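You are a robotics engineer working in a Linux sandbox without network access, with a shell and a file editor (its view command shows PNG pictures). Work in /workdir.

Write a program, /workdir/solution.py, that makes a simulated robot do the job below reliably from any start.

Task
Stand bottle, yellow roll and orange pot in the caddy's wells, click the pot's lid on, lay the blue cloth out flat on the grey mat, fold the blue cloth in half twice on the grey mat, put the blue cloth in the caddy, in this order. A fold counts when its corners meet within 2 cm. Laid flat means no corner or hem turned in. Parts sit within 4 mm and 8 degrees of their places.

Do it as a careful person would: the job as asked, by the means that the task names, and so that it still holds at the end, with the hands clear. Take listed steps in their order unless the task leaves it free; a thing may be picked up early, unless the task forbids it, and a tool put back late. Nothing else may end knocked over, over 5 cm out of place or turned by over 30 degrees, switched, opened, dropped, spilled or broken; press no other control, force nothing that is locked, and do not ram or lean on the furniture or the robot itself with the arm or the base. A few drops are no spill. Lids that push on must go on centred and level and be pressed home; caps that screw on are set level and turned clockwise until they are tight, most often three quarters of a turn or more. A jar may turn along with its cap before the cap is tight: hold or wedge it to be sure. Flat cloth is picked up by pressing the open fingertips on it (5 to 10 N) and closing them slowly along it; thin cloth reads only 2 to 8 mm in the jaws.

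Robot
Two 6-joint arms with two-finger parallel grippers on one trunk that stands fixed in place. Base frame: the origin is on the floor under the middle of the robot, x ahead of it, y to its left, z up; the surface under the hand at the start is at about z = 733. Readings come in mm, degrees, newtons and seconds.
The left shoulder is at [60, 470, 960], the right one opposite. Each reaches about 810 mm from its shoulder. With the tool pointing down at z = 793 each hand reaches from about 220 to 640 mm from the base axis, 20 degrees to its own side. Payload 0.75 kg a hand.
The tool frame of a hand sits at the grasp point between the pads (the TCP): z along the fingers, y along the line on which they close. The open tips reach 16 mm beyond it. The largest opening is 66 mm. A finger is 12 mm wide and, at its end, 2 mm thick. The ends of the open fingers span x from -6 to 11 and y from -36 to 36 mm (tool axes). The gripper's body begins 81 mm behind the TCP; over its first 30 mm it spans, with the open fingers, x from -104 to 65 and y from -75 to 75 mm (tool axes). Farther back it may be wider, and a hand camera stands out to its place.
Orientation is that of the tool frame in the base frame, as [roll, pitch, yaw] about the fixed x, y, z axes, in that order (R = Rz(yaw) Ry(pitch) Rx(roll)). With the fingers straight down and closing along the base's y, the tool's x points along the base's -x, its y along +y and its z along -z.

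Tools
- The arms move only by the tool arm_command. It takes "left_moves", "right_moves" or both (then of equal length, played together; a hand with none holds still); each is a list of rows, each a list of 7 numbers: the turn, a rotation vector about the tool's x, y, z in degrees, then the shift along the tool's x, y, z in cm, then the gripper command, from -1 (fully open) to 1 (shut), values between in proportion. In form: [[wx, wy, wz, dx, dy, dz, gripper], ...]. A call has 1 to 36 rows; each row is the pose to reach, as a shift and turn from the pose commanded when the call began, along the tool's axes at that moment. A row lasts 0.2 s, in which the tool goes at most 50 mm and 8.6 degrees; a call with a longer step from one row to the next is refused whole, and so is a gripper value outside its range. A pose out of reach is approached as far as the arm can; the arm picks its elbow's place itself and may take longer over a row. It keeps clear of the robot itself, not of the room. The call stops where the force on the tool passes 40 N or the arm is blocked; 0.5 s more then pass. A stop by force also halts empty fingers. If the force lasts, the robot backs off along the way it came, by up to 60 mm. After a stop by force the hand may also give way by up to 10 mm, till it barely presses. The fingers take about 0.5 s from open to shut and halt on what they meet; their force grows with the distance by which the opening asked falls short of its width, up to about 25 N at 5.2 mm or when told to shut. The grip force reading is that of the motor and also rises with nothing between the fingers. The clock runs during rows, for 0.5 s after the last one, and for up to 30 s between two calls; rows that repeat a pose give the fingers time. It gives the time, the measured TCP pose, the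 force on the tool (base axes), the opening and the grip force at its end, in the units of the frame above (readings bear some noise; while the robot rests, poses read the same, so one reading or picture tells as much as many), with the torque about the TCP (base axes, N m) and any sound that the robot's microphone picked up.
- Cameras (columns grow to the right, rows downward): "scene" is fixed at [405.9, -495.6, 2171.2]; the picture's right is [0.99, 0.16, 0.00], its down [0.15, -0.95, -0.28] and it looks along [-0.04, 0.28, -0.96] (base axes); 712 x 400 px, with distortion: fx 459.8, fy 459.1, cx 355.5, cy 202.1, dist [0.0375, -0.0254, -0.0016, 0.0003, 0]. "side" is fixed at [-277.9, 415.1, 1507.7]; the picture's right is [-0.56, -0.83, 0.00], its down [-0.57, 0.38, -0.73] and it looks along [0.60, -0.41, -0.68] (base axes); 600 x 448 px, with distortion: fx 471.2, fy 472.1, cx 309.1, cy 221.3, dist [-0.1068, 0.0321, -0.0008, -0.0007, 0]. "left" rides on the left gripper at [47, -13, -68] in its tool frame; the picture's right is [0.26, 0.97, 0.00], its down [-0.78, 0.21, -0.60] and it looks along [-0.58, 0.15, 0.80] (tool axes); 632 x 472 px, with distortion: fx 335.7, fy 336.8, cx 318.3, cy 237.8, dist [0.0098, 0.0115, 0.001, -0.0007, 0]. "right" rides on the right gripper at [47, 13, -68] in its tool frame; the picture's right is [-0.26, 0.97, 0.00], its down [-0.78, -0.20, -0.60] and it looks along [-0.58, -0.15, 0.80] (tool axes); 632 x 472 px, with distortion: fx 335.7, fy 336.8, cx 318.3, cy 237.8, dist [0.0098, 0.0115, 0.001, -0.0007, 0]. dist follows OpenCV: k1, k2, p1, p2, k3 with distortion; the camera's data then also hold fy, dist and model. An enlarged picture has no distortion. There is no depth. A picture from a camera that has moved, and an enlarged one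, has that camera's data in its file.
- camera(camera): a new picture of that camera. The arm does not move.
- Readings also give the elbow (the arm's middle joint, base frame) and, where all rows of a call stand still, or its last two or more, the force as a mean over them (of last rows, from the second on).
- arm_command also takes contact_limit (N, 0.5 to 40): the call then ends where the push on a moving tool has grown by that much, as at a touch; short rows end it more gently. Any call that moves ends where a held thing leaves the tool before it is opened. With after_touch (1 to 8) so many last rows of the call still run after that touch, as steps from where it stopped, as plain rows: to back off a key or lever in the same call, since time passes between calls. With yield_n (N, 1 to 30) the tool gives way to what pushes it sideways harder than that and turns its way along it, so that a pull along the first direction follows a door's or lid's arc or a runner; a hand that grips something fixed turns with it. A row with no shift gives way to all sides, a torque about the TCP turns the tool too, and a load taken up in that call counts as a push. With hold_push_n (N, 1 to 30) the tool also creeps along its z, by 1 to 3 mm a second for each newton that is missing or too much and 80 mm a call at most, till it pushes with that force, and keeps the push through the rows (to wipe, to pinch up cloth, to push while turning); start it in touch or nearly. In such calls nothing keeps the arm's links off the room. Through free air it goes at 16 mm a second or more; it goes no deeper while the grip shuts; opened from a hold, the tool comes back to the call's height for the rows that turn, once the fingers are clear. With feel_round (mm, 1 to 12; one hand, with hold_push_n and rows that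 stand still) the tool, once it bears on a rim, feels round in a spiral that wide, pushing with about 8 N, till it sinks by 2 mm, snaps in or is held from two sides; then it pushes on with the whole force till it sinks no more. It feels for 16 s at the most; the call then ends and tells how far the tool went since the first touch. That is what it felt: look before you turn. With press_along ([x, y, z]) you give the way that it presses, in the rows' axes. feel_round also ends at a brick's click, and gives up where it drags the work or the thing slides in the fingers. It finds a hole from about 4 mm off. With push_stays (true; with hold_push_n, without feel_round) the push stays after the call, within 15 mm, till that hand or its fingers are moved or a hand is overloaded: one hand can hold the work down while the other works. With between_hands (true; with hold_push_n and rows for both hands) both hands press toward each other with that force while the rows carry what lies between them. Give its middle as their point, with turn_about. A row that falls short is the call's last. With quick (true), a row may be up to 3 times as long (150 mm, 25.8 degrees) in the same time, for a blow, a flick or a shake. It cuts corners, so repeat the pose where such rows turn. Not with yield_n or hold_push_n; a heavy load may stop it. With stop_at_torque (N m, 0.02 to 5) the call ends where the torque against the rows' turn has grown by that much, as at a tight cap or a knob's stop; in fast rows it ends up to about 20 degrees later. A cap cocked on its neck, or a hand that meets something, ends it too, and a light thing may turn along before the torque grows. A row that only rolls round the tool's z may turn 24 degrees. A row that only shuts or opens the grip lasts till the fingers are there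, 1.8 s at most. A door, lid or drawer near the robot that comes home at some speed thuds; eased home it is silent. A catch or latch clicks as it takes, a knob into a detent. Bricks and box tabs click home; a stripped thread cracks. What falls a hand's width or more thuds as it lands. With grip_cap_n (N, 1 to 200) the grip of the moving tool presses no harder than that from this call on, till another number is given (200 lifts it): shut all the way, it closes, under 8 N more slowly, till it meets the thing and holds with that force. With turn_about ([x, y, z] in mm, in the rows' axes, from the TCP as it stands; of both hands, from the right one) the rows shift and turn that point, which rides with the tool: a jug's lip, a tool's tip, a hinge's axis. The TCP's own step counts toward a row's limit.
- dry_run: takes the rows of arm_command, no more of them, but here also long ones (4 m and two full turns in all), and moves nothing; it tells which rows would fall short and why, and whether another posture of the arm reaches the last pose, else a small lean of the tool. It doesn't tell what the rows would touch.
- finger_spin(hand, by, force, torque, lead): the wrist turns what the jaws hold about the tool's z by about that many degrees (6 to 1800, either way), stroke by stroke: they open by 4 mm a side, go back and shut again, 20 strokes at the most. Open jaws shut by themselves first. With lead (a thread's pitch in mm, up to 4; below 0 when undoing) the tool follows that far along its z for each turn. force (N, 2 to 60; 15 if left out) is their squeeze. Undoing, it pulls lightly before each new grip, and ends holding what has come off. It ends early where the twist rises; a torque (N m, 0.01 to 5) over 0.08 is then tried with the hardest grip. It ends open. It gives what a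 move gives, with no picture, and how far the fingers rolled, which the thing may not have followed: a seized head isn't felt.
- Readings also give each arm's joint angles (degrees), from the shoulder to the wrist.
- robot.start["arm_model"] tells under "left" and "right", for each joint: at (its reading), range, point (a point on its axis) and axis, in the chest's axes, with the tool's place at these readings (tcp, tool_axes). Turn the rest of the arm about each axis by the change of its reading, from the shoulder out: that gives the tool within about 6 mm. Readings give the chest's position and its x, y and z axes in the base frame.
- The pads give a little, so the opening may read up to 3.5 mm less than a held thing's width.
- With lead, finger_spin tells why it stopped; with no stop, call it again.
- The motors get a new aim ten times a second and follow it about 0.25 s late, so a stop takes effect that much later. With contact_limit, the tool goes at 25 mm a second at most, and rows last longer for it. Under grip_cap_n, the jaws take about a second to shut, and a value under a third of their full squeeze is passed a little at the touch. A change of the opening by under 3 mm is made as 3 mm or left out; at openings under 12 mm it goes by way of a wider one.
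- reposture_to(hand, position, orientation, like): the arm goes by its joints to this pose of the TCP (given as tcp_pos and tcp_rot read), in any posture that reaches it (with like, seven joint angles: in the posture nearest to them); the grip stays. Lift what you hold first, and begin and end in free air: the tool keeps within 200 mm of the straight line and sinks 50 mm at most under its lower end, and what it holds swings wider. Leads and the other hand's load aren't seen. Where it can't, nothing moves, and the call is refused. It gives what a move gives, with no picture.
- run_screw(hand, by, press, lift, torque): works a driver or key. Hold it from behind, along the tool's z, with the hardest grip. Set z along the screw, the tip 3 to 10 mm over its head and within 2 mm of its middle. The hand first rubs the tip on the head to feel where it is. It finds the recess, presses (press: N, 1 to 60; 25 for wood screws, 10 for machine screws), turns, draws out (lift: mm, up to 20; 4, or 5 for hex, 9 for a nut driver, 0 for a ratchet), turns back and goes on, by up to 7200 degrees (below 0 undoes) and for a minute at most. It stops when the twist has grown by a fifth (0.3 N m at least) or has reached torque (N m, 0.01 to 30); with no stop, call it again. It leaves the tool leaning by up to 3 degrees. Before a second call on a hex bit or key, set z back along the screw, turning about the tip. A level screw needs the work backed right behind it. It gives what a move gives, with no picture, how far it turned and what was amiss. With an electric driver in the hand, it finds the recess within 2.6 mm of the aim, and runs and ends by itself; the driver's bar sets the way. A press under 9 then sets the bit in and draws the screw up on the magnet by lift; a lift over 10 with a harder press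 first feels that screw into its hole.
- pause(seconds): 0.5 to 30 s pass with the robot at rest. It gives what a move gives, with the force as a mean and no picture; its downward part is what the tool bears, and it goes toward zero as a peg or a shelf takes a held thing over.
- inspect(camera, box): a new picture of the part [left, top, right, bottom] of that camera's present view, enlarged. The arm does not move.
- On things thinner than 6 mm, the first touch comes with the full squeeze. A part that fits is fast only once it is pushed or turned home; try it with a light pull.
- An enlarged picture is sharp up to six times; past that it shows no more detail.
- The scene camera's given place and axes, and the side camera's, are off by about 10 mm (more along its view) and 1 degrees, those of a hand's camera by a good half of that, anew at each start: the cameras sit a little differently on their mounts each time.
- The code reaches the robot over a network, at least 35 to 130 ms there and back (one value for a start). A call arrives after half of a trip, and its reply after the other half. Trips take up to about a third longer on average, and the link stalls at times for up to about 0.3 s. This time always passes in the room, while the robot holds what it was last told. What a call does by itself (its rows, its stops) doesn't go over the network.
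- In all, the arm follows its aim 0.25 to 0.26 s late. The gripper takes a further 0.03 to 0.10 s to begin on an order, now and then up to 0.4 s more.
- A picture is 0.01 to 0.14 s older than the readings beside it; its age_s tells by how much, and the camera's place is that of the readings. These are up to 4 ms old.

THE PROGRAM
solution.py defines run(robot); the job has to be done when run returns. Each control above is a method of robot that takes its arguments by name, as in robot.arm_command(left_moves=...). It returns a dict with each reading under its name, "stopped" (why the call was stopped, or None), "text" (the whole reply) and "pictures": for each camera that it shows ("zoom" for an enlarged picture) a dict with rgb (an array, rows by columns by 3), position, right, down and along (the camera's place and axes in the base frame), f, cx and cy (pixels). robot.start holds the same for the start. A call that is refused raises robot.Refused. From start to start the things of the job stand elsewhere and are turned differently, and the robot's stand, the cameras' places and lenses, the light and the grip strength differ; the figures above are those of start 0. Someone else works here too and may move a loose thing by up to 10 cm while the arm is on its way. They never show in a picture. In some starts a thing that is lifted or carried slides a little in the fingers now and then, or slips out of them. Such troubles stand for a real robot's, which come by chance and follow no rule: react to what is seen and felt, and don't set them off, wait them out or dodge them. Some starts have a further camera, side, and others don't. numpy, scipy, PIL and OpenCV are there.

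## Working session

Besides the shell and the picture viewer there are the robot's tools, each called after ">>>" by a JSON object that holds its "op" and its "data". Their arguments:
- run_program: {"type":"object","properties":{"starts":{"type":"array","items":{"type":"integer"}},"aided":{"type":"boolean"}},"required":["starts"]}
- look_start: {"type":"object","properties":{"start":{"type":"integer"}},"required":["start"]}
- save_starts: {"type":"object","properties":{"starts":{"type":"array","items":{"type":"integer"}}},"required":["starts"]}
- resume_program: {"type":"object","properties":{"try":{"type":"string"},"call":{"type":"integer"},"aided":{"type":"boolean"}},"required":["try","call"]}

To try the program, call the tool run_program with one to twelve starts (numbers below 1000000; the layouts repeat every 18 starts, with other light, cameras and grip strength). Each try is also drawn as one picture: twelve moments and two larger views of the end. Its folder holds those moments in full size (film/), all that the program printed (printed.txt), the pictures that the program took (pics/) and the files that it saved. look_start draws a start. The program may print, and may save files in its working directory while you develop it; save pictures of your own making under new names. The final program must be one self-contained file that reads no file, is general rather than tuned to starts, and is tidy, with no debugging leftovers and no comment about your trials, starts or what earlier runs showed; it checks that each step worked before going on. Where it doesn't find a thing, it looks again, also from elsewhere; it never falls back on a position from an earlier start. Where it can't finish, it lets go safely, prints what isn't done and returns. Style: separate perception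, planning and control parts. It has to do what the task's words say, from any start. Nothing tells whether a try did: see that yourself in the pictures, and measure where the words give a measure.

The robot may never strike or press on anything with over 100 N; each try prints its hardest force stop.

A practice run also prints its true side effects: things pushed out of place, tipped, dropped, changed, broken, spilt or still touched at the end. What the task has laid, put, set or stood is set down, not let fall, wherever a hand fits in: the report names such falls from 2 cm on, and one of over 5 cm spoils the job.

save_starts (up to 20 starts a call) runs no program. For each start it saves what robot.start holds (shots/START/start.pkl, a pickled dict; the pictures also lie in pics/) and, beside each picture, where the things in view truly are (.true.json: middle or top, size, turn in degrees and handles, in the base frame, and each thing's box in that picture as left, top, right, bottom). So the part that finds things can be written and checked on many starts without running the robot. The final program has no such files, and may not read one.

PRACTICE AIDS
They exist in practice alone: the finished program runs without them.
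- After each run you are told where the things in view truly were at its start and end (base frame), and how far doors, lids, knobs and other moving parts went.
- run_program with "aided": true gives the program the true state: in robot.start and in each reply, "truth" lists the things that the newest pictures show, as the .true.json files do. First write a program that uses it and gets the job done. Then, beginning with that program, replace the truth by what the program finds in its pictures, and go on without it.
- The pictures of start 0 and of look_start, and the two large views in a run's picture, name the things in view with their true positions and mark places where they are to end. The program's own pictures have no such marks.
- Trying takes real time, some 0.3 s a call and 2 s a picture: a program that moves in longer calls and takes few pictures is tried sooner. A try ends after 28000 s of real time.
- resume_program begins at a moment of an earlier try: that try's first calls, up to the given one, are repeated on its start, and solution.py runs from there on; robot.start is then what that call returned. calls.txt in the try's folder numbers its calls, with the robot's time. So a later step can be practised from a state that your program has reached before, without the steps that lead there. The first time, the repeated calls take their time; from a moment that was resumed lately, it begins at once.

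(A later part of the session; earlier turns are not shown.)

```bash
cd /workdir && cat src/45_cloth_planning*
```

```text
# =============================================================================
# Planning: holds on the cloth
# =============================================================================

HALF_SIDE = CLOTH_SIDE / 2
FLAP = 14.0
HEM_DEPTH = 18.0
CORNER_INSET = 16.0
SWEEP = 20.0
NO_PLAN = (np.inf, None)


def cheapest(plans):
    """Of (cost, plan) pairs, the one that costs least."""
    return min(plans, key=lambda plan: plan[0], default=NO_PLAN)


def by_cost(plans):
    return sorted(plans, key=lambda plan: plan[0])


def tips_pose(tips, yaw, lean):
    pose = hand_pose(tips, yaw, lean)
    return shifted(pose, -pose[:3, :3] @ TIPS)


def holding_pose(arm, tips, yaw, lean, obstacles):
    """The hand with its tips at the point, leaning out as far as the arm's length and the wall ask."""
    outward = heading(arm.kinematics.azimuth(tips))
    for more in range(0, 91, 2):
        pose = tips_pose(tips, yaw, lean + more * outward)
        if arm.kinematics.reaches(pose, 14) and obstacles.wall_clearance(apply(pose, HAND_BODY)) > 10:
            return pose
    return within_reach(arm, tips_pose(tips, yaw, lean + 60 * outward))


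class Jaws:
    """How the fingertips take the cloth at a point of its edge, closing along the given way.

    The inner finger pins the cloth at the anchor. The outer one, rolled down to the mat, meets the edge
    and then rises with it, so that the hem stands up between the pads as a flap and makes no loop.
    """

    THICKNESS = 2.3

    def __init__(self, edge, way, depth):
        self.edge, self.way, self.depth = edge, way, depth
        self.anchor, self.opening = edge + depth * way, depth + 13

    @property
    def held(self):
        """The point of the cloth that comes to be at the fingertips."""
        return self.edge + FLAP * self.way

    def middle(self, opening):
        return self.anchor - self.way * opening / 2

    def level(self, opening):
        """The roll that has one finger on the cloth and the other on the mat."""
        return min(13.0, math.degrees(math.atan2(self.THICKNESS, opening + 2)))

    def roll(self, opening):
        return np.interp(self.depth - opening, (2, 7, self.depth - 7, self.depth),
                         (self.level(max(opening, self.depth - 2)), -6, -6, 6))

    def swept(self):
        """Points of the mat that are bare once the hem has been lifted and drawn back."""
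        patch = plan_grid((-12, -22), (6, 22), 1.0).reshape(-1, 2)
        return apply(plan_pose(self.anchor, bearing(self.way), CLOTH_Z), at_height(patch, 0))


class WadJaws(Jaws):
    """Jaws that gather the closed corner of the folded cloth whole."""

    THICKNESS = 4.35

    @property
    def held(self):
        return self.anchor

    def roll(self, opening):
        return self.level(opening)


class Pinch:
    """One hand's way of putting the jaws on the cloth."""

    def __init__(self, arm, jaws, yaw, lean):
        self.arm, self.jaws, self.yaw, self.lean = arm, jaws, yaw, lean

    def pose(self, z=CLOTH_Z, opening=None):
        jaws = self.jaws
        opening = jaws.opening if opening is None else opening
        return tips_pose(at_height(jaws.middle(opening), z), self.yaw,
                         self.lean * heading(self.yaw) + jaws.roll(opening) * jaws.way)

    def closing_pose(self, opening):
        """The pose to aim at while pressing and closing: a pressing arm gives way along its reach and its lean."""
        drift = 6 * heading(self.arm.kinematics.azimuth(at_height(self.jaws.anchor, 0))) + 0.3 * self.lean * heading(self.yaw)
        closed = np.clip(2.5 - 2.5 * opening / self.jaws.opening, 0, 1)
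        return shifted(self.pose(CLOTH_Z + 5, opening), at_height(-closed * drift, 0))

    def lifted_pose(self):
        return shifted(self.pose(CLOTH_Z + 42, 0), at_height(22 * self.jaws.way, 0))

    def is_possible(self, obstacles):
        poses = (self.pose(CLOTH_Z - 10), self.pose(CLOTH_Z - 10, 0), self.pose(CLOTH_Z + 40))
        return (all(self.arm.kinematics.reaches(pose, 10) for pose in poses)
                and all(obstacles.hand_clearance(self.pose(CLOTH_Z, width), width + 10) > 5 for width in (self.jaws.opening, 0))
                and trunk_clearance(poses[0]) > 0)


def hem_jaws(cloth, point, along, depth=HEM_DEPTH):
    """Ways to set the jaws across the hem at the point, each with its cost."""
    inward = left_of(along) * np.sign(left_of(along) @ (cloth.centre - point))
    ways = [(turn, heading(bearing(inward) + turn)) for turn in (0, 15, -15, 30, -30)]
    return [(0.8 * abs(turn), Jaws(cloth.entry(point, way), way, depth)) for turn, way in ways]


def tip_jaws(cloth, tip, misses):
    return hem_jaws(cloth, tip.point, left_of(tip.inward), HEM_DEPTH + 1 + 3 * misses)


def plan_pinches(arm, jaws_plans, facing, obstacles, most=40):
    """The cheapest pinches that the arm can make with such jaws, upright and facing that way if it may be."""
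    plans = [(cost + 0.2 * abs(lean) + 0.012 * lean ** 2 + 0.15 * abs(wrap(yaw - facing)), Pinch(arm, jaws, yaw, lean))
             for cost, jaws in jaws_plans for yaw in (bearing(jaws.way) + 90, bearing(jaws.way) - 90)
             for lean in range(-36, 41, 4)]
    return list(itertools.islice((plan for plan in by_cost(plans) if plan[1].is_possible(obstacles)), most))


def plan_pair(lefts, rights, serves=lambda pinches: True):
    """The cost and the pinches of the cheapest pair that leaves room between the hands and serves its purpose."""
    pairs = by_cost((left[0] + right[0], (left[1], right[1])) for left in lefts for right in rights)
    roomy = (pair for pair in pairs if room_between([pinch.pose() for pinch in pair[1]]) > 10)
    return next((pair for pair in itertools.islice(roomy, 25) if serves(pair[1])), NO_PLAN)


class Bar:
    """The edge by which one hand or both carry the cloth. Its way is square to it, with the left hand on its left."""

    CHANGES = range(-16, 29, 4)

    def __init__(self, pinches, obstacles, way=None):
        self.pinches, self.obstacles = pinches, obstacles
        self.arms = [pinch.arm for pinch in pinches]
        first, last = pinches[0].jaws.held, pinches[-1].jaws.held
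        self.middle, self.length = (first + last) / 2, norm(last - first)
        self.way = bearing(last - first) + 90 if way is None else way
        self.room = np.inf

    def _hand(self, pinch, middle, z, way, change):
        """A hand's pose, leaning in by so much more than it did when it pinched, and how far it clears the table's things."""
        inward, turn = pinch.arm.side * heading(way - 90), wrap(pinch.yaw - self.way)
        lean = pinch.lean * heading(way + turn) + change * inward
        pose = holding_pose(pinch.arm, at_height(middle - self.length / 2 * inward, z), way + turn, lean, self.obstacles)
        return pose, self.obstacles.hand_clearance(pose, 30)

    def poses(self, middle, z, way, beyond=0.0):
        """The hands' poses, in a posture that also serves so far on along the way; the least room is noted."""
        shift, hands, best = beyond * heading(way), {}, (-np.inf, None)
        for changes in sorted(itertools.product(self.CHANGES, repeat=len(self.arms)), key=lambda c: np.dot(c, c)):
            for key in set(zip(self.pinches, changes)) - set(hands):
                hands[key] = self._hand(key[0], middle + shift, z, way, key[1])
            poses, rooms = zip(*(hands[key] for key in zip(self.pinches, changes)))
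            if min(rooms) > best[0]:
                best = max(best, (min(*rooms, room_between(poses) - 4), poses), key=lambda plan: plan[0])
            if best[0] > 8:
                break
        self.room = min(self.room, best[0])
        return {arm: shifted(pose, -at_height(shift, 0)) for arm, pose in zip(self.arms, best[1])}


def raised(stop, shift):
    return {arm: shifted(pose, shift) for arm, pose in stop.items()}


# =============================================================================
# Planning: spreading the cloth
# =============================================================================

def flat_place(mat):
    """Where the middle of the spread cloth is to lie: within reach, clear of the wall, a side near both arms."""
    return mat.point(np.clip(445 - mat.centre[0], -22, 12), 22 if mat.centre[1] > 0 else -8)


def is_flat(quad, leeway):
    """Whether the outline is the whole cloth's; a leeway of 1 lets slight wrinkles pass."""
    return (quad.lengths.min() > CLOTH_SIDE - 7 - 5 * leeway and quad.skew < 4.5 + 4 * leeway
            and quad.blunt.max() < 6 + 2 * leeway and quad.waviness < 6 + 2 * leeway and quad.cloth.spread > 0.95)


def is_on_mat(cloth, mat):
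    return np.abs(mat.local(cloth.outline)).max() < MAT_SIDE / 2


class Lay:
    """One turn at spreading: the cloth is pinched, hung up and laid down along a way, its lower edge trailing."""

    def __init__(self, kind, end, way, drop, drag, longest=0.0, backwards=False):
        self.kind, self.end, self.way, self.drop, self.longest = kind, end, way, drop, longest
        self.along = heading(way + 180 * backwards)
        self.start, self.top = end - (drop + drag) * self.along, MAT_Z + drop + 25
        self.pinches = None

    def by(self, pinches):
        self.pinches = pinches
        return self if pinches else None

    def lifting(self, bar):
        """Up till the cloth hangs clear, and only then across."""
        over = np.array([min(bar.middle[0], 470), bar.middle[1]])
        return [bar.poses(bar.middle, 880, bar.way), bar.poses(over, self.top, bar.way + wrap(self.way - bar.way) / 2),
                bar.poses(self.start, self.top, self.way)]

    def landing(self, bar):
        return bar.poses(self.end, MAT_Z + 6, self.way, SWEEP * (self.along @ heading(self.way)))

    def stops(self, bar):
        touching, last = self.start + 65 * self.along, self.landing(bar)
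        stops = [(self.start, self.top), (self.start, self.top - 15), (touching, self.top - 45),
                 ((touching + self.end) / 2 - 5 * self.along, MAT_Z + self.drop / 2 - 6)]
        return [bar.poses(xy, z, self.way) for xy, z in stops] + [raised(last, at_height(-14 * self.along, 6)), last]

    def is_possible(self, pinches, obstacles):
        bar = Bar(pinches, obstacles)
        self.landing(bar)
        return bar.room > 3


class SpreadPlanner:
    """Chooses the next turn from the cloth's outline.

    Trailed by any point, a cloth ends in a true corner. Laid by its head and by a point beside that
    corner, it lies in two unequal halves, and the greater one shows a whole hem. Laid by a hem it is spread.
    Deep pinches would crease it and a pull across the threads would skew it, so there are none.
    """

    def __init__(self, arms, mat):
        self.arms, self.mat = arms, mat
        self.kinds, self.best, self.stalled, self.misses = [None], 0.0, 0, 0

    def plan(self, cloth, obstacles):
        self.cloth, self.obstacles, last = cloth, obstacles, self.kinds[-1]
        if last == "side" and not self.misses:
            self.stalled = 0 if cloth.spread > self.best + 0.03 else self.stalled + (1 if cloth.spread > 0.85 else 3)
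        self.best = max(self.best, cloth.spread)
        choices = []
        if self.stalled < 6 and self.misses < 3:
            if cloth.spread > 0.6 or last == "slant":
                choices.append(self._by_side)
            if last and self.kinds[-2:] != ["slant", "slant"]:
                choices.append(self._by_slant)
        for choice in choices + [self._by_tip]:
            lay = choice()
            if lay:
                return lay
        raise Failure("the cloth lies out of both hands' reach")

    def note(self, lay, held):
        self.misses = 0 if held else self.misses + 1
        if held:
            self.kinds.append(lay.kind)
            if lay.kind != "side":
                self.best, self.stalled = 0.0, 0

    def _pair(self, lay, holds):
        """The cost and the pinches for the lay, from two holds: each a point with its ways to set the jaws."""
        left, right = sorted(holds, key=lambda hold: -hold[0][1])
        return plan_pair(*(plan_pinches(arm, jaws, bearing(other[0] - point), self.obstacles)
                           for arm, (point, jaws), other in zip(self.arms, (left, right), (right, left))),
                         lambda pinches: lay.is_possible(pinches, self.obstacles))

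    def _sides(self):
        """Pairs of corners between which a whole hem may run, each with the doubt about it."""
        cloth, sides = self.cloth, []
        for first, last in itertools.permutations(cloth.corners(150), 2):
            length, along = norm(last.point - first.point), unit(last.point - first.point)
            outside = (first.point - cloth.between(first, last)) @ left_of(along)
            crooked = np.abs(outside if cloth.spread > 0.75 else np.concatenate([outside[:50], outside[-50:], outside / 3])).max()
            if 225 < length < CLOTH_SIDE + 20 and crooked < 30:
                doubt = sum(0.5 * max(abs(corner.angle - 90) - 15, 0) for corner in (first, last))
                doubt += 0.3 * abs(CLOTH_SIDE - length) + 0.7 * crooked
                if doubt < 25 or cloth.spread > 0.6:
                    sides.append((doubt + 0.2 * abs(wrap(bearing(along) + 90)), (first.point, last.point)))
        return by_cost(sides)

    def _by_side(self):
        best, backwards = NO_PLAN, self.stalled % 2 == 0 and self.cloth.spread > 0.75
        end = flat_place(self.mat) + (HALF_SIDE - FLAP) * heading(self.mat.yaw + 180 * backwards)
        for doubt, (first, last) in self._sides():
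            if doubt < best[0]:
                length, inset = norm(last - first), CORNER_INSET * unit(last - first)
                longest = 0.0 if length > CLOTH_SIDE - 14 else min(CLOTH_SIDE + 8, length + 45) - 2 * CORNER_INSET
                lay = Lay("side", end, self.mat.yaw, CLOTH_SIDE - FLAP, 45, longest, backwards)
                cost, pinches = self._pair(lay, [(point, hem_jaws(self.cloth, point, unit(inset)))
                                                 for point in (first + inset, last - inset)])
                best = cheapest([best, (cost + doubt, lay.by(pinches))])
        return best[1]

    def _by_slant(self):
        """By a point far along a hem from a true corner, and by the end of the cloth opposite that corner."""
        cloth, best, slants = self.cloth, NO_PLAN, []
        for corner, sense in itertools.product(cloth.corners(125), (1, -1)):
            hem, head = cloth.straight(corner, sense)[:150], cloth.farthest_from(corner.point)
            span = norm(head.point - corner.point)
            trailed = self.kinds[-1] != "tip" or corner.point[1] < head.point[1]
            if trailed and corner.angle > 55 and len(hem) > 55 and span > 275:
                doubt = 0.6 * max(abs(corner.angle - 90) - 8, 0) + 0.4 * (150 - len(hem)) + 0.3 * max(380 - span, 0)
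                slants.append((doubt, (hem, head)))
        for doubt, (hem, head) in by_cost(slants):
            if doubt < best[0]:
                lay = Lay("slant", flat_place(self.mat) + (95, 30), 0.0, 265, 60)
                cost, pinches = self._pair(lay, [(hem[-12], hem_jaws(cloth, hem[-12], unit(hem[-1] - hem[8]))),
                                                 (head.point, tip_jaws(cloth, head, self.misses))])
                best = cheapest([best, (cost + doubt, lay.by(pinches))])
        return best[1]

    def _by_tip(self):
        """By the tip that looks most like a true corner; the right hand only brings the cloth into the left one's reach."""
        cloth = self.cloth
        tips = cloth.corners() + [cloth.corner_at(index) for index in range(0, len(cloth.outline), 60)]
        for arm in self.arms:
            plans = by_cost((cost + 0.6 * abs(tip.angle - 85) + 0.2 * tip.point[1], pinch) for tip in tips for cost, pinch in
                            plan_pinches(arm, tip_jaws(cloth, tip, self.misses), bearing(tip.inward), self.obstacles, 1))
            pinches = [pinch for _, pinch in plans[:1 + self.misses // 2]][-1:]
            if pinches and arm.side > 0:
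                return Lay("tip", np.array([390.0, min(self.mat.centre[1] + 430, 400)]), 90.0, 400, 105).by(pinches)
            if pinches:
                return Lay("tip", np.array([400.0, self.mat.centre[1] + 60]), 90.0, 200, 0).by(pinches)
        return None


# =============================================================================
# Planning: folding the cloth
# =============================================================================

def near_edge(mat):
    """How near to the robot cloth may lie on the mat with room for the hands before it."""
    return max(mat.centre[0] - 165, 295)


class Fold:
    """Both hands take the near side by its ends, draw the cloth in, and turn that side over on to the far one.

    Layers that have met don't slide on each other, so the arch's height decides where the crease comes to lie.
    Sides and lifts are kept as pairs: for the left hand's end, then for the right hand's.
    """

    # Stops of the arch, by the layers held: how far before the target side the tips are, and how high.
    ARCHES = {1: ((132, 114), (90, 96), (53, 63), (28, 32), (13, 8)),
              2: ((132, 118), (90, 99), (53, 66), (28, 35), (14, 11))}
    DRAWN = (208, 140)
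    INSIDE = 2.0

    def __init__(self, quad, layers, end, mat):
        self.quad, self.layers, self.end = quad, layers, end
        self.source, self.target = np.array(quad.side(3)), np.array(quad.side(1)[::-1])
        self.across = unit(self.target.mean(0) - self.source.mean(0))
        self.target += self.across * (near_edge(mat) + 10 + HALF_SIDE - self.target[:, 0].mean())
        self.lifts, self.pinches = np.zeros(2), None

    def plan(self, arms, obstacles):
        """Choose the pinches, the hands of the second fold with their slim sides together; whether there are any."""
        along, choices, second = unit(self.source[1] - self.source[0]), [], self.layers == 2
        for end, (arm, corner, inward) in enumerate(zip(arms, self.source, (along, -along))):
            jaws = hem_jaws(self.quad.cloth, corner + CORNER_INSET * inward, inward)
            pinches = plan_pinches(arm, jaws, bearing(inward) + 180 * second, obstacles)
            choices.append([(cost * (2 if end == self.end else 1), pinch) for cost, pinch in pinches])
        self.pinches = plan_pair(*choices, lambda pinches: self._is_possible(Bar(pinches, obstacles)))[1]
        return self.pinches is not None

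    def _is_possible(self, bar):
        self.drawing_stops(bar), self.arch_stops(bar)
        return bar.room > 3

    @property
    def way(self):
        return bearing(self.target[1] - self.target[0]) + 90

    def outward(self, end):
        return unit(self.target[end] - self.target[1 - end])

    def _over_target(self, bar):
        """Where the bar's middle belongs on the target side; the second fold is reckoned from its open end alone."""
        edge = np.mean([pinch.jaws.edge for pinch in bar.pinches], 0)
        places = [self.target[end] - (edge - self.source[end]) @ unit(self.source[1 - end] - self.source[end]) * self.outward(end)
                  for end in (0, 1)]
        return places[self.end] if self.layers == 2 else np.mean(places, 0) - self.INSIDE * self.outward(self.end)

    def drawing_stops(self, bar):
        back, height = self.DRAWN
        return [bar.poses(bar.middle, MAT_Z + 70, bar.way),
                bar.poses(self._over_target(bar) - back * self.across, MAT_Z + height, bar.way)]

    def arch_stops(self, bar):
        arch, stops = self.ARCHES[self.layers], []
        for back, height in arch:
            last = height == arch[-1][1]
            poses = bar.poses(self._over_target(bar) - back * self.across, MAT_Z + height, self.way, SWEEP * last)
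            rises = self.lifts * (not last) * height / arch[0][1]
            stops.append({arm: shifted(poses[arm], rise * UP) for arm, rise in zip(bar.arms, rises)})
        return stops

    def aim_again(self, cloth):
        """Take the target side from the outline of what still lies on the mat, where that shows it whole."""
        along = unit(self.target[1] - self.target[0])
        side = cloth.line_near(self.target[0] + 25 * along, self.target[1] - 25 * along, 45)
        corners = []
        for point in self.target:
            point = crossing(side, (point, self.across))
            corners.append(crossing(side, cloth.line_near(point - 15 * self.across, point - 55 * self.across, 35)))
        if (abs(norm(corners[1] - corners[0]) - norm(self.target[1] - self.target[0])) < 20
                and all(abs(cloth.depth(corner)) < 12 for corner in corners)):
            self.target = np.array(corners)

    def follow(self, offsets):
        """Move the target's ends by what the hands' cameras saw: so far ahead and so far outward."""
        self.target = self.target + [ahead * heading(self.way) + out * self.outward(end)
                                     for end, (ahead, out) in enumerate(np.nan_to_num(offsets))]


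def is_folded(quad, sides):
    """Whether the outline is that of even layers with such a length along x and along y."""
    excess = quad.lengths - np.tile(sides, 2)
    return -9 < excess.min() and excess.max() < 11 and quad.blunt.max() < 13 and quad.waviness < 10 and quad.skew < 8


def is_packed(quad):
    """Whether the outline is still that of the twice folded cloth, after it has been handled."""
    return 0.21 < quad.cloth.spread < 0.3 and quad.blunt.max() < 18 and quad.waviness < 14


def uncovered_end(quad):
    """The end, 0 for left and 1 for right, at which a skew cloth's near half falls short of its far half."""
    near_right, far_right, far_left, near_left = quad.corners
    return int(norm(far_left - near_right) < norm(far_right - near_left))


class Turn:
    """Both hands slide the half-folded cloth a quarter round, which brings the given end of it before the robot."""

    def __init__(self, arms, quad, end, goal, obstacles):
        self.arms, self.obstacles = arms, obstacles
        self.start, self.goal, self.yaws, self.lean = quad.corners.mean(0), goal, (0, 0), 0
        self.yaw = bearing(quad.corners[0] - quad.corners[3]) + 90
        self.angle = (-93 if end else 93) - self.yaw
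        far = np.clip(550 - goal[0], 35, 75)
        self.spots = (far, far / 2 - 142) if end else (142 - far / 2, -far)

    def poses(self, share):
        yaw, middle = self.yaw + share * self.angle, self.start + share * (self.goal - self.start)
        poses = {}
        for arm, spot, turn in zip(self.arms, self.spots, self.yaws):
            tips = at_height(middle + spot * (1 + 0.02 * share) * heading(yaw + 90), CLOTH_Z)
            poses[arm] = holding_pose(arm, tips, yaw + turn, self.lean * heading(arm.kinematics.azimuth(tips)), self.obstacles)
        return poses

    def stops(self, count=25):
        return [self.poses(share) for share in np.linspace(0, 1, count)]

    def _cost(self, stance):
        self.yaws, self.lean = stance
        stops = self.stops(5)
        room = min(min(room_between(list(stop.values())), *(self.obstacles.hand_clearance(pose, 0) for pose in stop.values()),
                       *map(trunk_clearance, stop.values())) for stop in stops)
        wound = [np.array([arm.unwound(yaw_and_lean(stop[arm])[0], stop[arm]) for stop in stops]) for arm in self.arms]
        lean = max(norm(yaw_and_lean(pose)[1]) for stop in stops for pose in stop.values())
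        return np.inf if room < 5 or np.abs(np.diff(wound)).max() > 90 else lean + self.lean - min(room, 20)

    def plan(self):
        """Choose how the hands stand to the cloth; whether they can make the turn."""
        stances = itertools.product(itertools.product(range(0, 360, 90), repeat=2), (8, 18))
        cost, (self.yaws, self.lean) = cheapest((self._cost(stance), stance) for stance in stances)
        return cost < np.inf


def plan_turn(arms, quad, end, mat, obstacles):
    """A turn to the place nearest to the robot's middle that leaves room for the second fold."""
    def serves(middle):
        strip = Cloth(middle + rectangle(HALF_SIDE, HALF_SIDE / 2))
        return Fold(Quad(strip), 2, 0, mat).plan(arms, obstacles)

    for y in (0, 15, 30, 45, 60, -15):
        goal = np.array([near_edge(mat) + HALF_SIDE + 5, y])
        turn = Turn(arms, quad, end, goal, obstacles)
        if abs(y - mat.centre[1]) < 95 and serves(goal - (0, 12)) and turn.plan():
            return turn
    return None


# =============================================================================
# Planning: laying the folded cloth in the tray
# =============================================================================

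class Stowing:
    """One hand takes the folded cloth by the corner where all layers join, and draws it in over a corner of the tray.

    The layers line up as they trail, and the rims open out the side corners.
    """

    DEPTH = 32.0
    HANGING = 195.0
    # Stops of the way in: how far beyond the tray's middle the tips are, and how high over its floor.
    WAY_IN = ((-150, 195), (-70, 150), (0, 85), (48, 40), (74, 16), (87, 8))

    def __init__(self, pinch, caddy, way, obstacles):
        self.pinch, self.way, self.obstacles = pinch, way, obstacles
        self.bar = Bar([pinch], obstacles, bearing(-pinch.jaws.way))
        self.places = [caddy.point(TRAY_CENTRE, FLOOR_Z + height) + at_height(beyond * heading(way), 0)
                       for beyond, height in self.WAY_IN]

    def way_over(self):
        """Peel the cloth off the mat and carry it, hanging clear of all, to the outside of the tray."""
        bar, inward, start = self.bar, self.pinch.jaws.way, self.places[0][:2]
        high = self.obstacles.top(np.linspace(bar.middle + 90 * inward, start, 12), 60).max() + self.HANGING
        return [bar.poses(bar.middle + 30 * inward, MAT_Z + 70, bar.way), bar.poses(bar.middle + 90 * inward, high, bar.way),
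                bar.poses(start, high, self.way)]

    def way_in(self):
        return [self.bar.poses(place[:2], place[2], self.way) for place in self.places]

    def cost(self):
        arm = self.pinch.arm
        poses = [stop[arm] for stop in self.way_in()]
        lean = max(norm(yaw_and_lean(pose)[1]) for pose in poses)
        turn = arm.unwound(yaw_and_lean(poses[0])[0], poses[0]) - arm.unwound(self.pinch.yaw, self.pinch.pose())
        cramped = max(0.0, 2 - self.bar.room) + max(0.0, 7 - self.obstacles.wall_clearance(self.places[0][None]) / 10)
        return lean + 0.05 * abs(turn) + 0.03 * norm(self.places[0][:2] - self.bar.middle) + 5 * cramped


def plan_stowing(arm, quad, end, caddy, obstacles):
    """The easiest stowing that doesn't come from the side of the wells, or None."""
    corner = quad.corners[3 * end]
    inward = unit(quad.corners.mean(0) - corner)
    jaws = [(0.0, WadJaws(quad.cloth.entry(corner, inward), inward, Stowing.DEPTH))]
    wells = bearing(caddy.point((0, 0)) - caddy.point(TRAY_CENTRE))
    pinches = plan_pinches(arm, jaws, arm.kinematics.azimuth(at_height(corner, 0)), obstacles)
    each_way_round = {pinch.yaw: (cost, pinch) for cost, pinch in reversed(pinches)}.values()
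    plans = [(cost, Stowing(pinch, caddy, wells + turn, obstacles)) for cost, pinch in each_way_round for turn in (45, -45)]
    return cheapest((cost + plan.cost(), plan) for cost, plan in plans)[1]


def overhang(cloth, caddy):
    """How far the cloth's outline goes beyond the tray's floor."""
    return np.abs(apply(inverse(caddy.pose), at_height(cloth.outline, 0))[:, :2] - TRAY_CENTRE).max() - TRAY_HALF


def plan_centring(arm, cloth, caddy, obstacles):
    """Stops on which the shut fingertips slide the cloth to the middle of the tray, or None."""
    spots = at_height(np.linspace(cloth.centre, caddy.point(TRAY_CENTRE)[:2], 10), CLOTH_Z)
    ways = [[holding_pose(arm, spot, arm.kinematics.azimuth(spot) + turn, np.zeros(2), obstacles) for spot in spots]
            for turn in range(-90, 91, 30)]
    lack, way = cheapest((-min(obstacles.hand_clearance(pose, 0) for pose in way), way) for way in ways)
    return [{arm: pose} for pose in way] if lack < -3 else None
```

```bash
cd /workdir && cat src/80_cloth* src/90_job*
```

```text
# =============================================================================
# Control: holding the cloth
# =============================================================================

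class ClothHands:
    """Pinching, carrying, stretching and letting go of the cloth."""

    PRESS = 6.5

    def __init__(self, rig):
        self.rig = rig

    @staticmethod
    def holds(arm):
        return arm.aim_opening < 1 and arm.opening > 0.6

    def _pinch(self, pinches):
        rig = self.rig
        rig.travel({p.arm: p.pose(CLOTH_Z + 40) for p in pinches}, height=880, opening=pinches[0].jaws.opening)
        rig.play({p.arm: [(p.arm.aim, p.jaws.opening)] for p in pinches})
        rig.touch_down({p.arm: p.pose() for p in pinches}, self.PRESS)
        for rows in (9, 4, 4):
            tracks = {p.arm: [(p.closing_pose(width), width) for width in np.linspace(p.arm.opening, 0, rows + 1)[1:]]
                      for p in pinches}
            if rig.play(tracks, hold_push_n=self.PRESS):
                break
        rig.lift_off({p.arm: p.lifted_pose() for p in pinches})

    def pinch(self, pinches, layered=None):
        """Take hold with each hand, the layered pinch leaving no layer behind; where that fails, all let go."""
        self._pinch(pinches)
        held = all(self.holds(p.arm) for p in pinches)
        if held and layered:
            held = cloth_share(self.rig.hand_view(layered.arm), layered.jaws.swept()) < 0.3
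        if not held:
            self.put_back(pinches)
        return held

    def put_back(self, pinches):
        self.rig.move({p.arm: shifted(p.pose(CLOTH_Z + 4, 0), at_height(p.jaws.held - p.jaws.anchor, 0)) for p in pinches},
                      speed=60, pressing=True)
        self.release([p.arm for p in pinches], -unit(sum(p.jaws.way for p in pinches) + 1e-6))

    def carry(self, stops, speed=150.0, **options):
        """Go through stops that give a pose for each arm; whether the hands still hold the cloth."""
        arms = list(stops[0])
        if not self.rig.move({arm: [stop[arm] for stop in stops] for arm in arms}, speed=speed, rest=1, **options):
            self.rig.move(stops[-1], speed=speed, rest=1, **options)
        return all(map(self.holds, arms))

    def stretch(self, bar, middle, z, way, longest):
        """Draw the hands apart till the cloth holds them back, and leave the bar just that long."""
        rig, step, reached = self.rig, 7.0, None
        while bar.length < longest and all(map(self.holds, bar.arms)):
            bar.length += step
            rig.move(bar.poses(middle, z, way), speed=60, rest=1, pressing=True)
            before, reached = reached, norm(rig.left.tips - rig.right.tips)
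            if before is not None and reached - before < 0.45 * step:
                bar.length = reached - 1.0
                break

    def release(self, arms, along, sweep=SWEEP):
        """Open so that the held hem falls on along the way, then lift the fingers off."""
        steps = ((0.1, 0, 8), (0.25, 0, 16), (0.5, 0, 30), (0.5, 0, 30), (0.8, 3, 30), (1, 14, 30), (1, 45, 40))
        self.rig.play({arm: [(within_reach(arm, shifted(arm.aim, at_height(out * sweep * along, up))), width)
                             for out, up, width in steps] for arm in arms}, pressing=True)

    def lay(self, lay, obstacles):
        """Pinch the cloth, hang it up and lay it down; False if it couldn't be pinched."""
        if not self.pinch(lay.pinches):
            return False
        bar = Bar(lay.pinches, obstacles, None if len(lay.pinches) == 2 else lay.pinches[0].yaw + 150)
        self.carry(lay.lifting(bar), speed=200)
        self.stretch(bar, lay.start, lay.top, lay.way, lay.longest)
        self.carry(lay.stops(bar), pressing=True)
        self.release(bar.arms, lay.along)
        return True

    def stow(self, stowing):
        """Take the pinched cloth to the tray and lay it down there."""
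        if self.carry(stowing.way_over(), speed=120):
            self.carry(stowing.way_in(), speed=70, pressing=True)
        self.release([stowing.pinch.arm], heading(stowing.way), 4.0)

    def slide(self, stops):
        """Slide the cloth along under the shut fingertips."""
        rig, arms = self.rig, list(stops[0])
        rig.travel(raised(stops[0], 40 * UP), height=880, opening=0)
        rig.touch_down(raised(stops[0], 2 * UP), 3.0)
        rig.play({arm: [(shifted(stop[arm], 7 * UP), 0) for stop in stops[1:]] for arm in arms}, hold_push_n=3.0)
        rig.lift_off({arm: shifted(arm.aim, 50 * UP) for arm in arms})


# =============================================================================
# Control: spreading, folding and stowing the cloth
# =============================================================================

class ClothWork:
    def __init__(self, rig, table):
        self.rig, self.table, self.mat, self.hands = rig, table, table.mat, ClothHands(rig)

    def look(self):
        """With the arms out of the way, find the cloth and the caddy."""
        rig, mat, table = self.rig, self.mat, self.table
        park(rig)
        table.cloth_posts = []
        table.follow_caddy()
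        low = np.array([205, table.caddy.point(TRAY_CENTRE)[1] - 160])
        high = mat.centre + (MAT_SIDE / 2 + WALL_BEYOND_MAT, 480)
        for camera in rig.fixed_views:
            cloth = find_cloth(table.zone_view((low, high), camera), low, high)
            if cloth:
                return self._sight(cloth.outline.min(0) - 30, cloth.outline.max(0) + 30, camera) or cloth
        raise Failure("the cloth was not found")

    def _sight(self, low, high, camera="scene"):
        view = self.rig.close_up(box_points((low[0], high[0]), (low[1], high[1]), (CLOTH_Z, CLOTH_Z), 1000), camera)
        return find_cloth(view, low, high)

    def spread(self, turns=30):
        planner = SpreadPlanner(self.rig.arms, self.mat)
        nearly = 0
        for _ in range(turns):
            cloth = self.look()
            if cloth.spread > 0.93:
                if is_flat(Quad(cloth), min(nearly / 3, 1.0)) and is_on_mat(cloth, self.mat):
                    return Quad(cloth)
                nearly += 1
            obstacles = self.table.obstacles()
            lay = planner.plan(cloth, obstacles)
            planner.note(lay, self.hands.lay(lay, obstacles))
        raise Failure("the cloth could not be laid flat")

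    def _follow(self, fold, bar):
        """Let the fold's target follow the corners that the hands' cameras see; how far they have gone."""
        offsets = np.array([find_corner(self.rig.hand_view(arm), fold.target[end], heading(fold.way), fold.outward(end))
                            for end, arm in enumerate(bar.arms)])
        fold.follow(offsets)
        return np.nan_to_num(offsets)

    def _fold(self, fold):
        """Make the fold, lifting it off and laying it anew while it drags the lower layer along; whether it came out even."""
        hands = self.hands
        bar = Bar(fold.pinches, self.table.obstacles())
        hands.carry(fold.drawing_stops(bar), speed=90)
        around = np.concatenate([fold.target + 50 * fold.across, fold.target - 75 * fold.across])
        cloth = self._sight(around.min(0) - 35, around.max(0) + 35)
        if cloth:
            fold.aim_again(cloth)
        for again in range(4):
            if again:
                hands.carry(fold.arch_stops(bar)[-2::-1], speed=100, pressing=True)
            hands.carry(fold.arch_stops(bar)[:-1], speed=100, pressing=True)
            aside = self._follow(fold, bar)[fold.end, 1]
            hands.carry(fold.arch_stops(bar)[-1:], speed=60, pressing=True)
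            dragged = self._follow(fold, bar)[:, 0]
            if dragged.mean() < 4 and abs(aside) < 6:
                break
            fold.lifts += 0.6 * max(dragged.mean(), 0)
        hands.release(bar.arms, heading(fold.way))
        return dragged.max() < 8

    def _folded(self, sides):
        quad = Quad(self.look())
        return quad if is_folded(quad, sides) else None

    def fold(self, quad, layers, end):
        """Fold the near half on to the far one; the new outline if the layers came out even."""
        for _ in range(4):
            fold = Fold(quad, layers, end, self.mat)
            if not fold.plan(self.rig.arms, self.table.obstacles()):
                return None
            if self.hands.pinch(fold.pinches, fold.pinches[end] if layers == 2 else None):
                self._fold(fold)
                return self._folded((HALF_SIDE, CLOTH_SIDE / layers))
            quad = Quad(self.look())
            if not (is_flat(quad, 1.0) if layers == 1 else is_folded(quad, (CLOTH_SIDE, HALF_SIDE))):
                return None
        return None

    def turn(self, quad, end):
        turn = plan_turn(self.rig.arms, quad, end, self.mat, self.table.obstacles())
        if not turn:
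            return None
        self.hands.slide(turn.stops())
        return self._folded((CLOTH_SIDE, HALF_SIDE))

    def fold_twice(self, quad, end):
        """Fold the flat cloth in half, turn it and fold it again; the outline of the folded cloth if all came out even."""
        quad = self.fold(quad, 1, end)
        quad = quad and self.turn(quad, end)
        return quad and self.fold(quad, 2, end)

    def stow(self, quad, end):
        """Lay the folded cloth in the tray; whether it lies wholly inside and is still folded."""
        table, hands, arm = self.table, self.hands, self.rig.right
        for _ in range(5):
            if overhang(quad.cloth, table.caddy) < 60:
                stops = plan_centring(arm, quad.cloth, table.caddy, table.obstacles())
                if stops:
                    hands.slide(stops)
            else:
                stowing = plan_stowing(arm, quad, end, table.caddy, table.obstacles())
                if not (stowing and is_on_mat(quad.cloth, self.mat)):
                    return False
                if hands.pinch([stowing.pinch]):
                    if table.caddy_stayed():
                        hands.stow(stowing)
                    else:
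                        hands.put_back([stowing.pinch])
            quad = Quad(self.look())
            if not is_packed(quad):
                return False
            if overhang(quad.cloth, table.caddy) < 1:
                return True
        return False

    def pack(self, rounds=6):
        """Spread, fold and stow the cloth, beginning anew whenever a step comes out badly."""
        for _ in range(rounds):
            quad = self.spread()
            end = uncovered_end(quad)
            quad = self.fold_twice(quad, end)
            if quad and self.stow(quad, end):
                return
            print("The cloth is not neatly folded; spreading it again")
        raise Failure("the cloth would not stay neatly folded")


# =============================================================================
# The job
# =============================================================================

def let_go(rig):
    """Set down whatever the hands hold where it is, and take them away."""
    for arm in rig.arms:
        arm.start_afresh(arm.command)
        if ClothHands.holds(arm):
            down = shifted(arm.aim, UP * (CLOTH_Z + 5 - arm.tips[2]))
            rig.go(arm, within_reach(arm, down), speed=60, contact_limit=12)
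            rig.set_opening([arm], min(arm.opening + 25, FULL_OPENING), pressing=True)
    park(rig)


def pack_caddy(rig, undone):
    """Do the steps in their order, striking each off the list once it is seen to be done."""
    table = Table(rig, calibrate(rig))
    stower = Stower(rig, table)
    table.survey()
    for part in PARTS:
        stower.stow(part)
        undone.remove(part.name)
    ClothWork(rig, table).pack()
    undone.remove("cloth")
    table.survey()
    for part in PARTS:
        undone.append(part.name)
        stower.stow(part)
        undone.remove(part.name)


def run(robot):
    rig, undone = Rig(robot), [part.name for part in PARTS] + ["cloth"]
    try:
        pack_caddy(rig, undone)
        print("The caddy is packed")
    except Exception as trouble:
        print(f"Stopped: {trouble}. Not in the caddy as asked: {', '.join(undone)}")
        try:
            let_go(rig)
        except robot.Refused as refusal:
            print(f"The hands could not be taken away: {refusal}")
```

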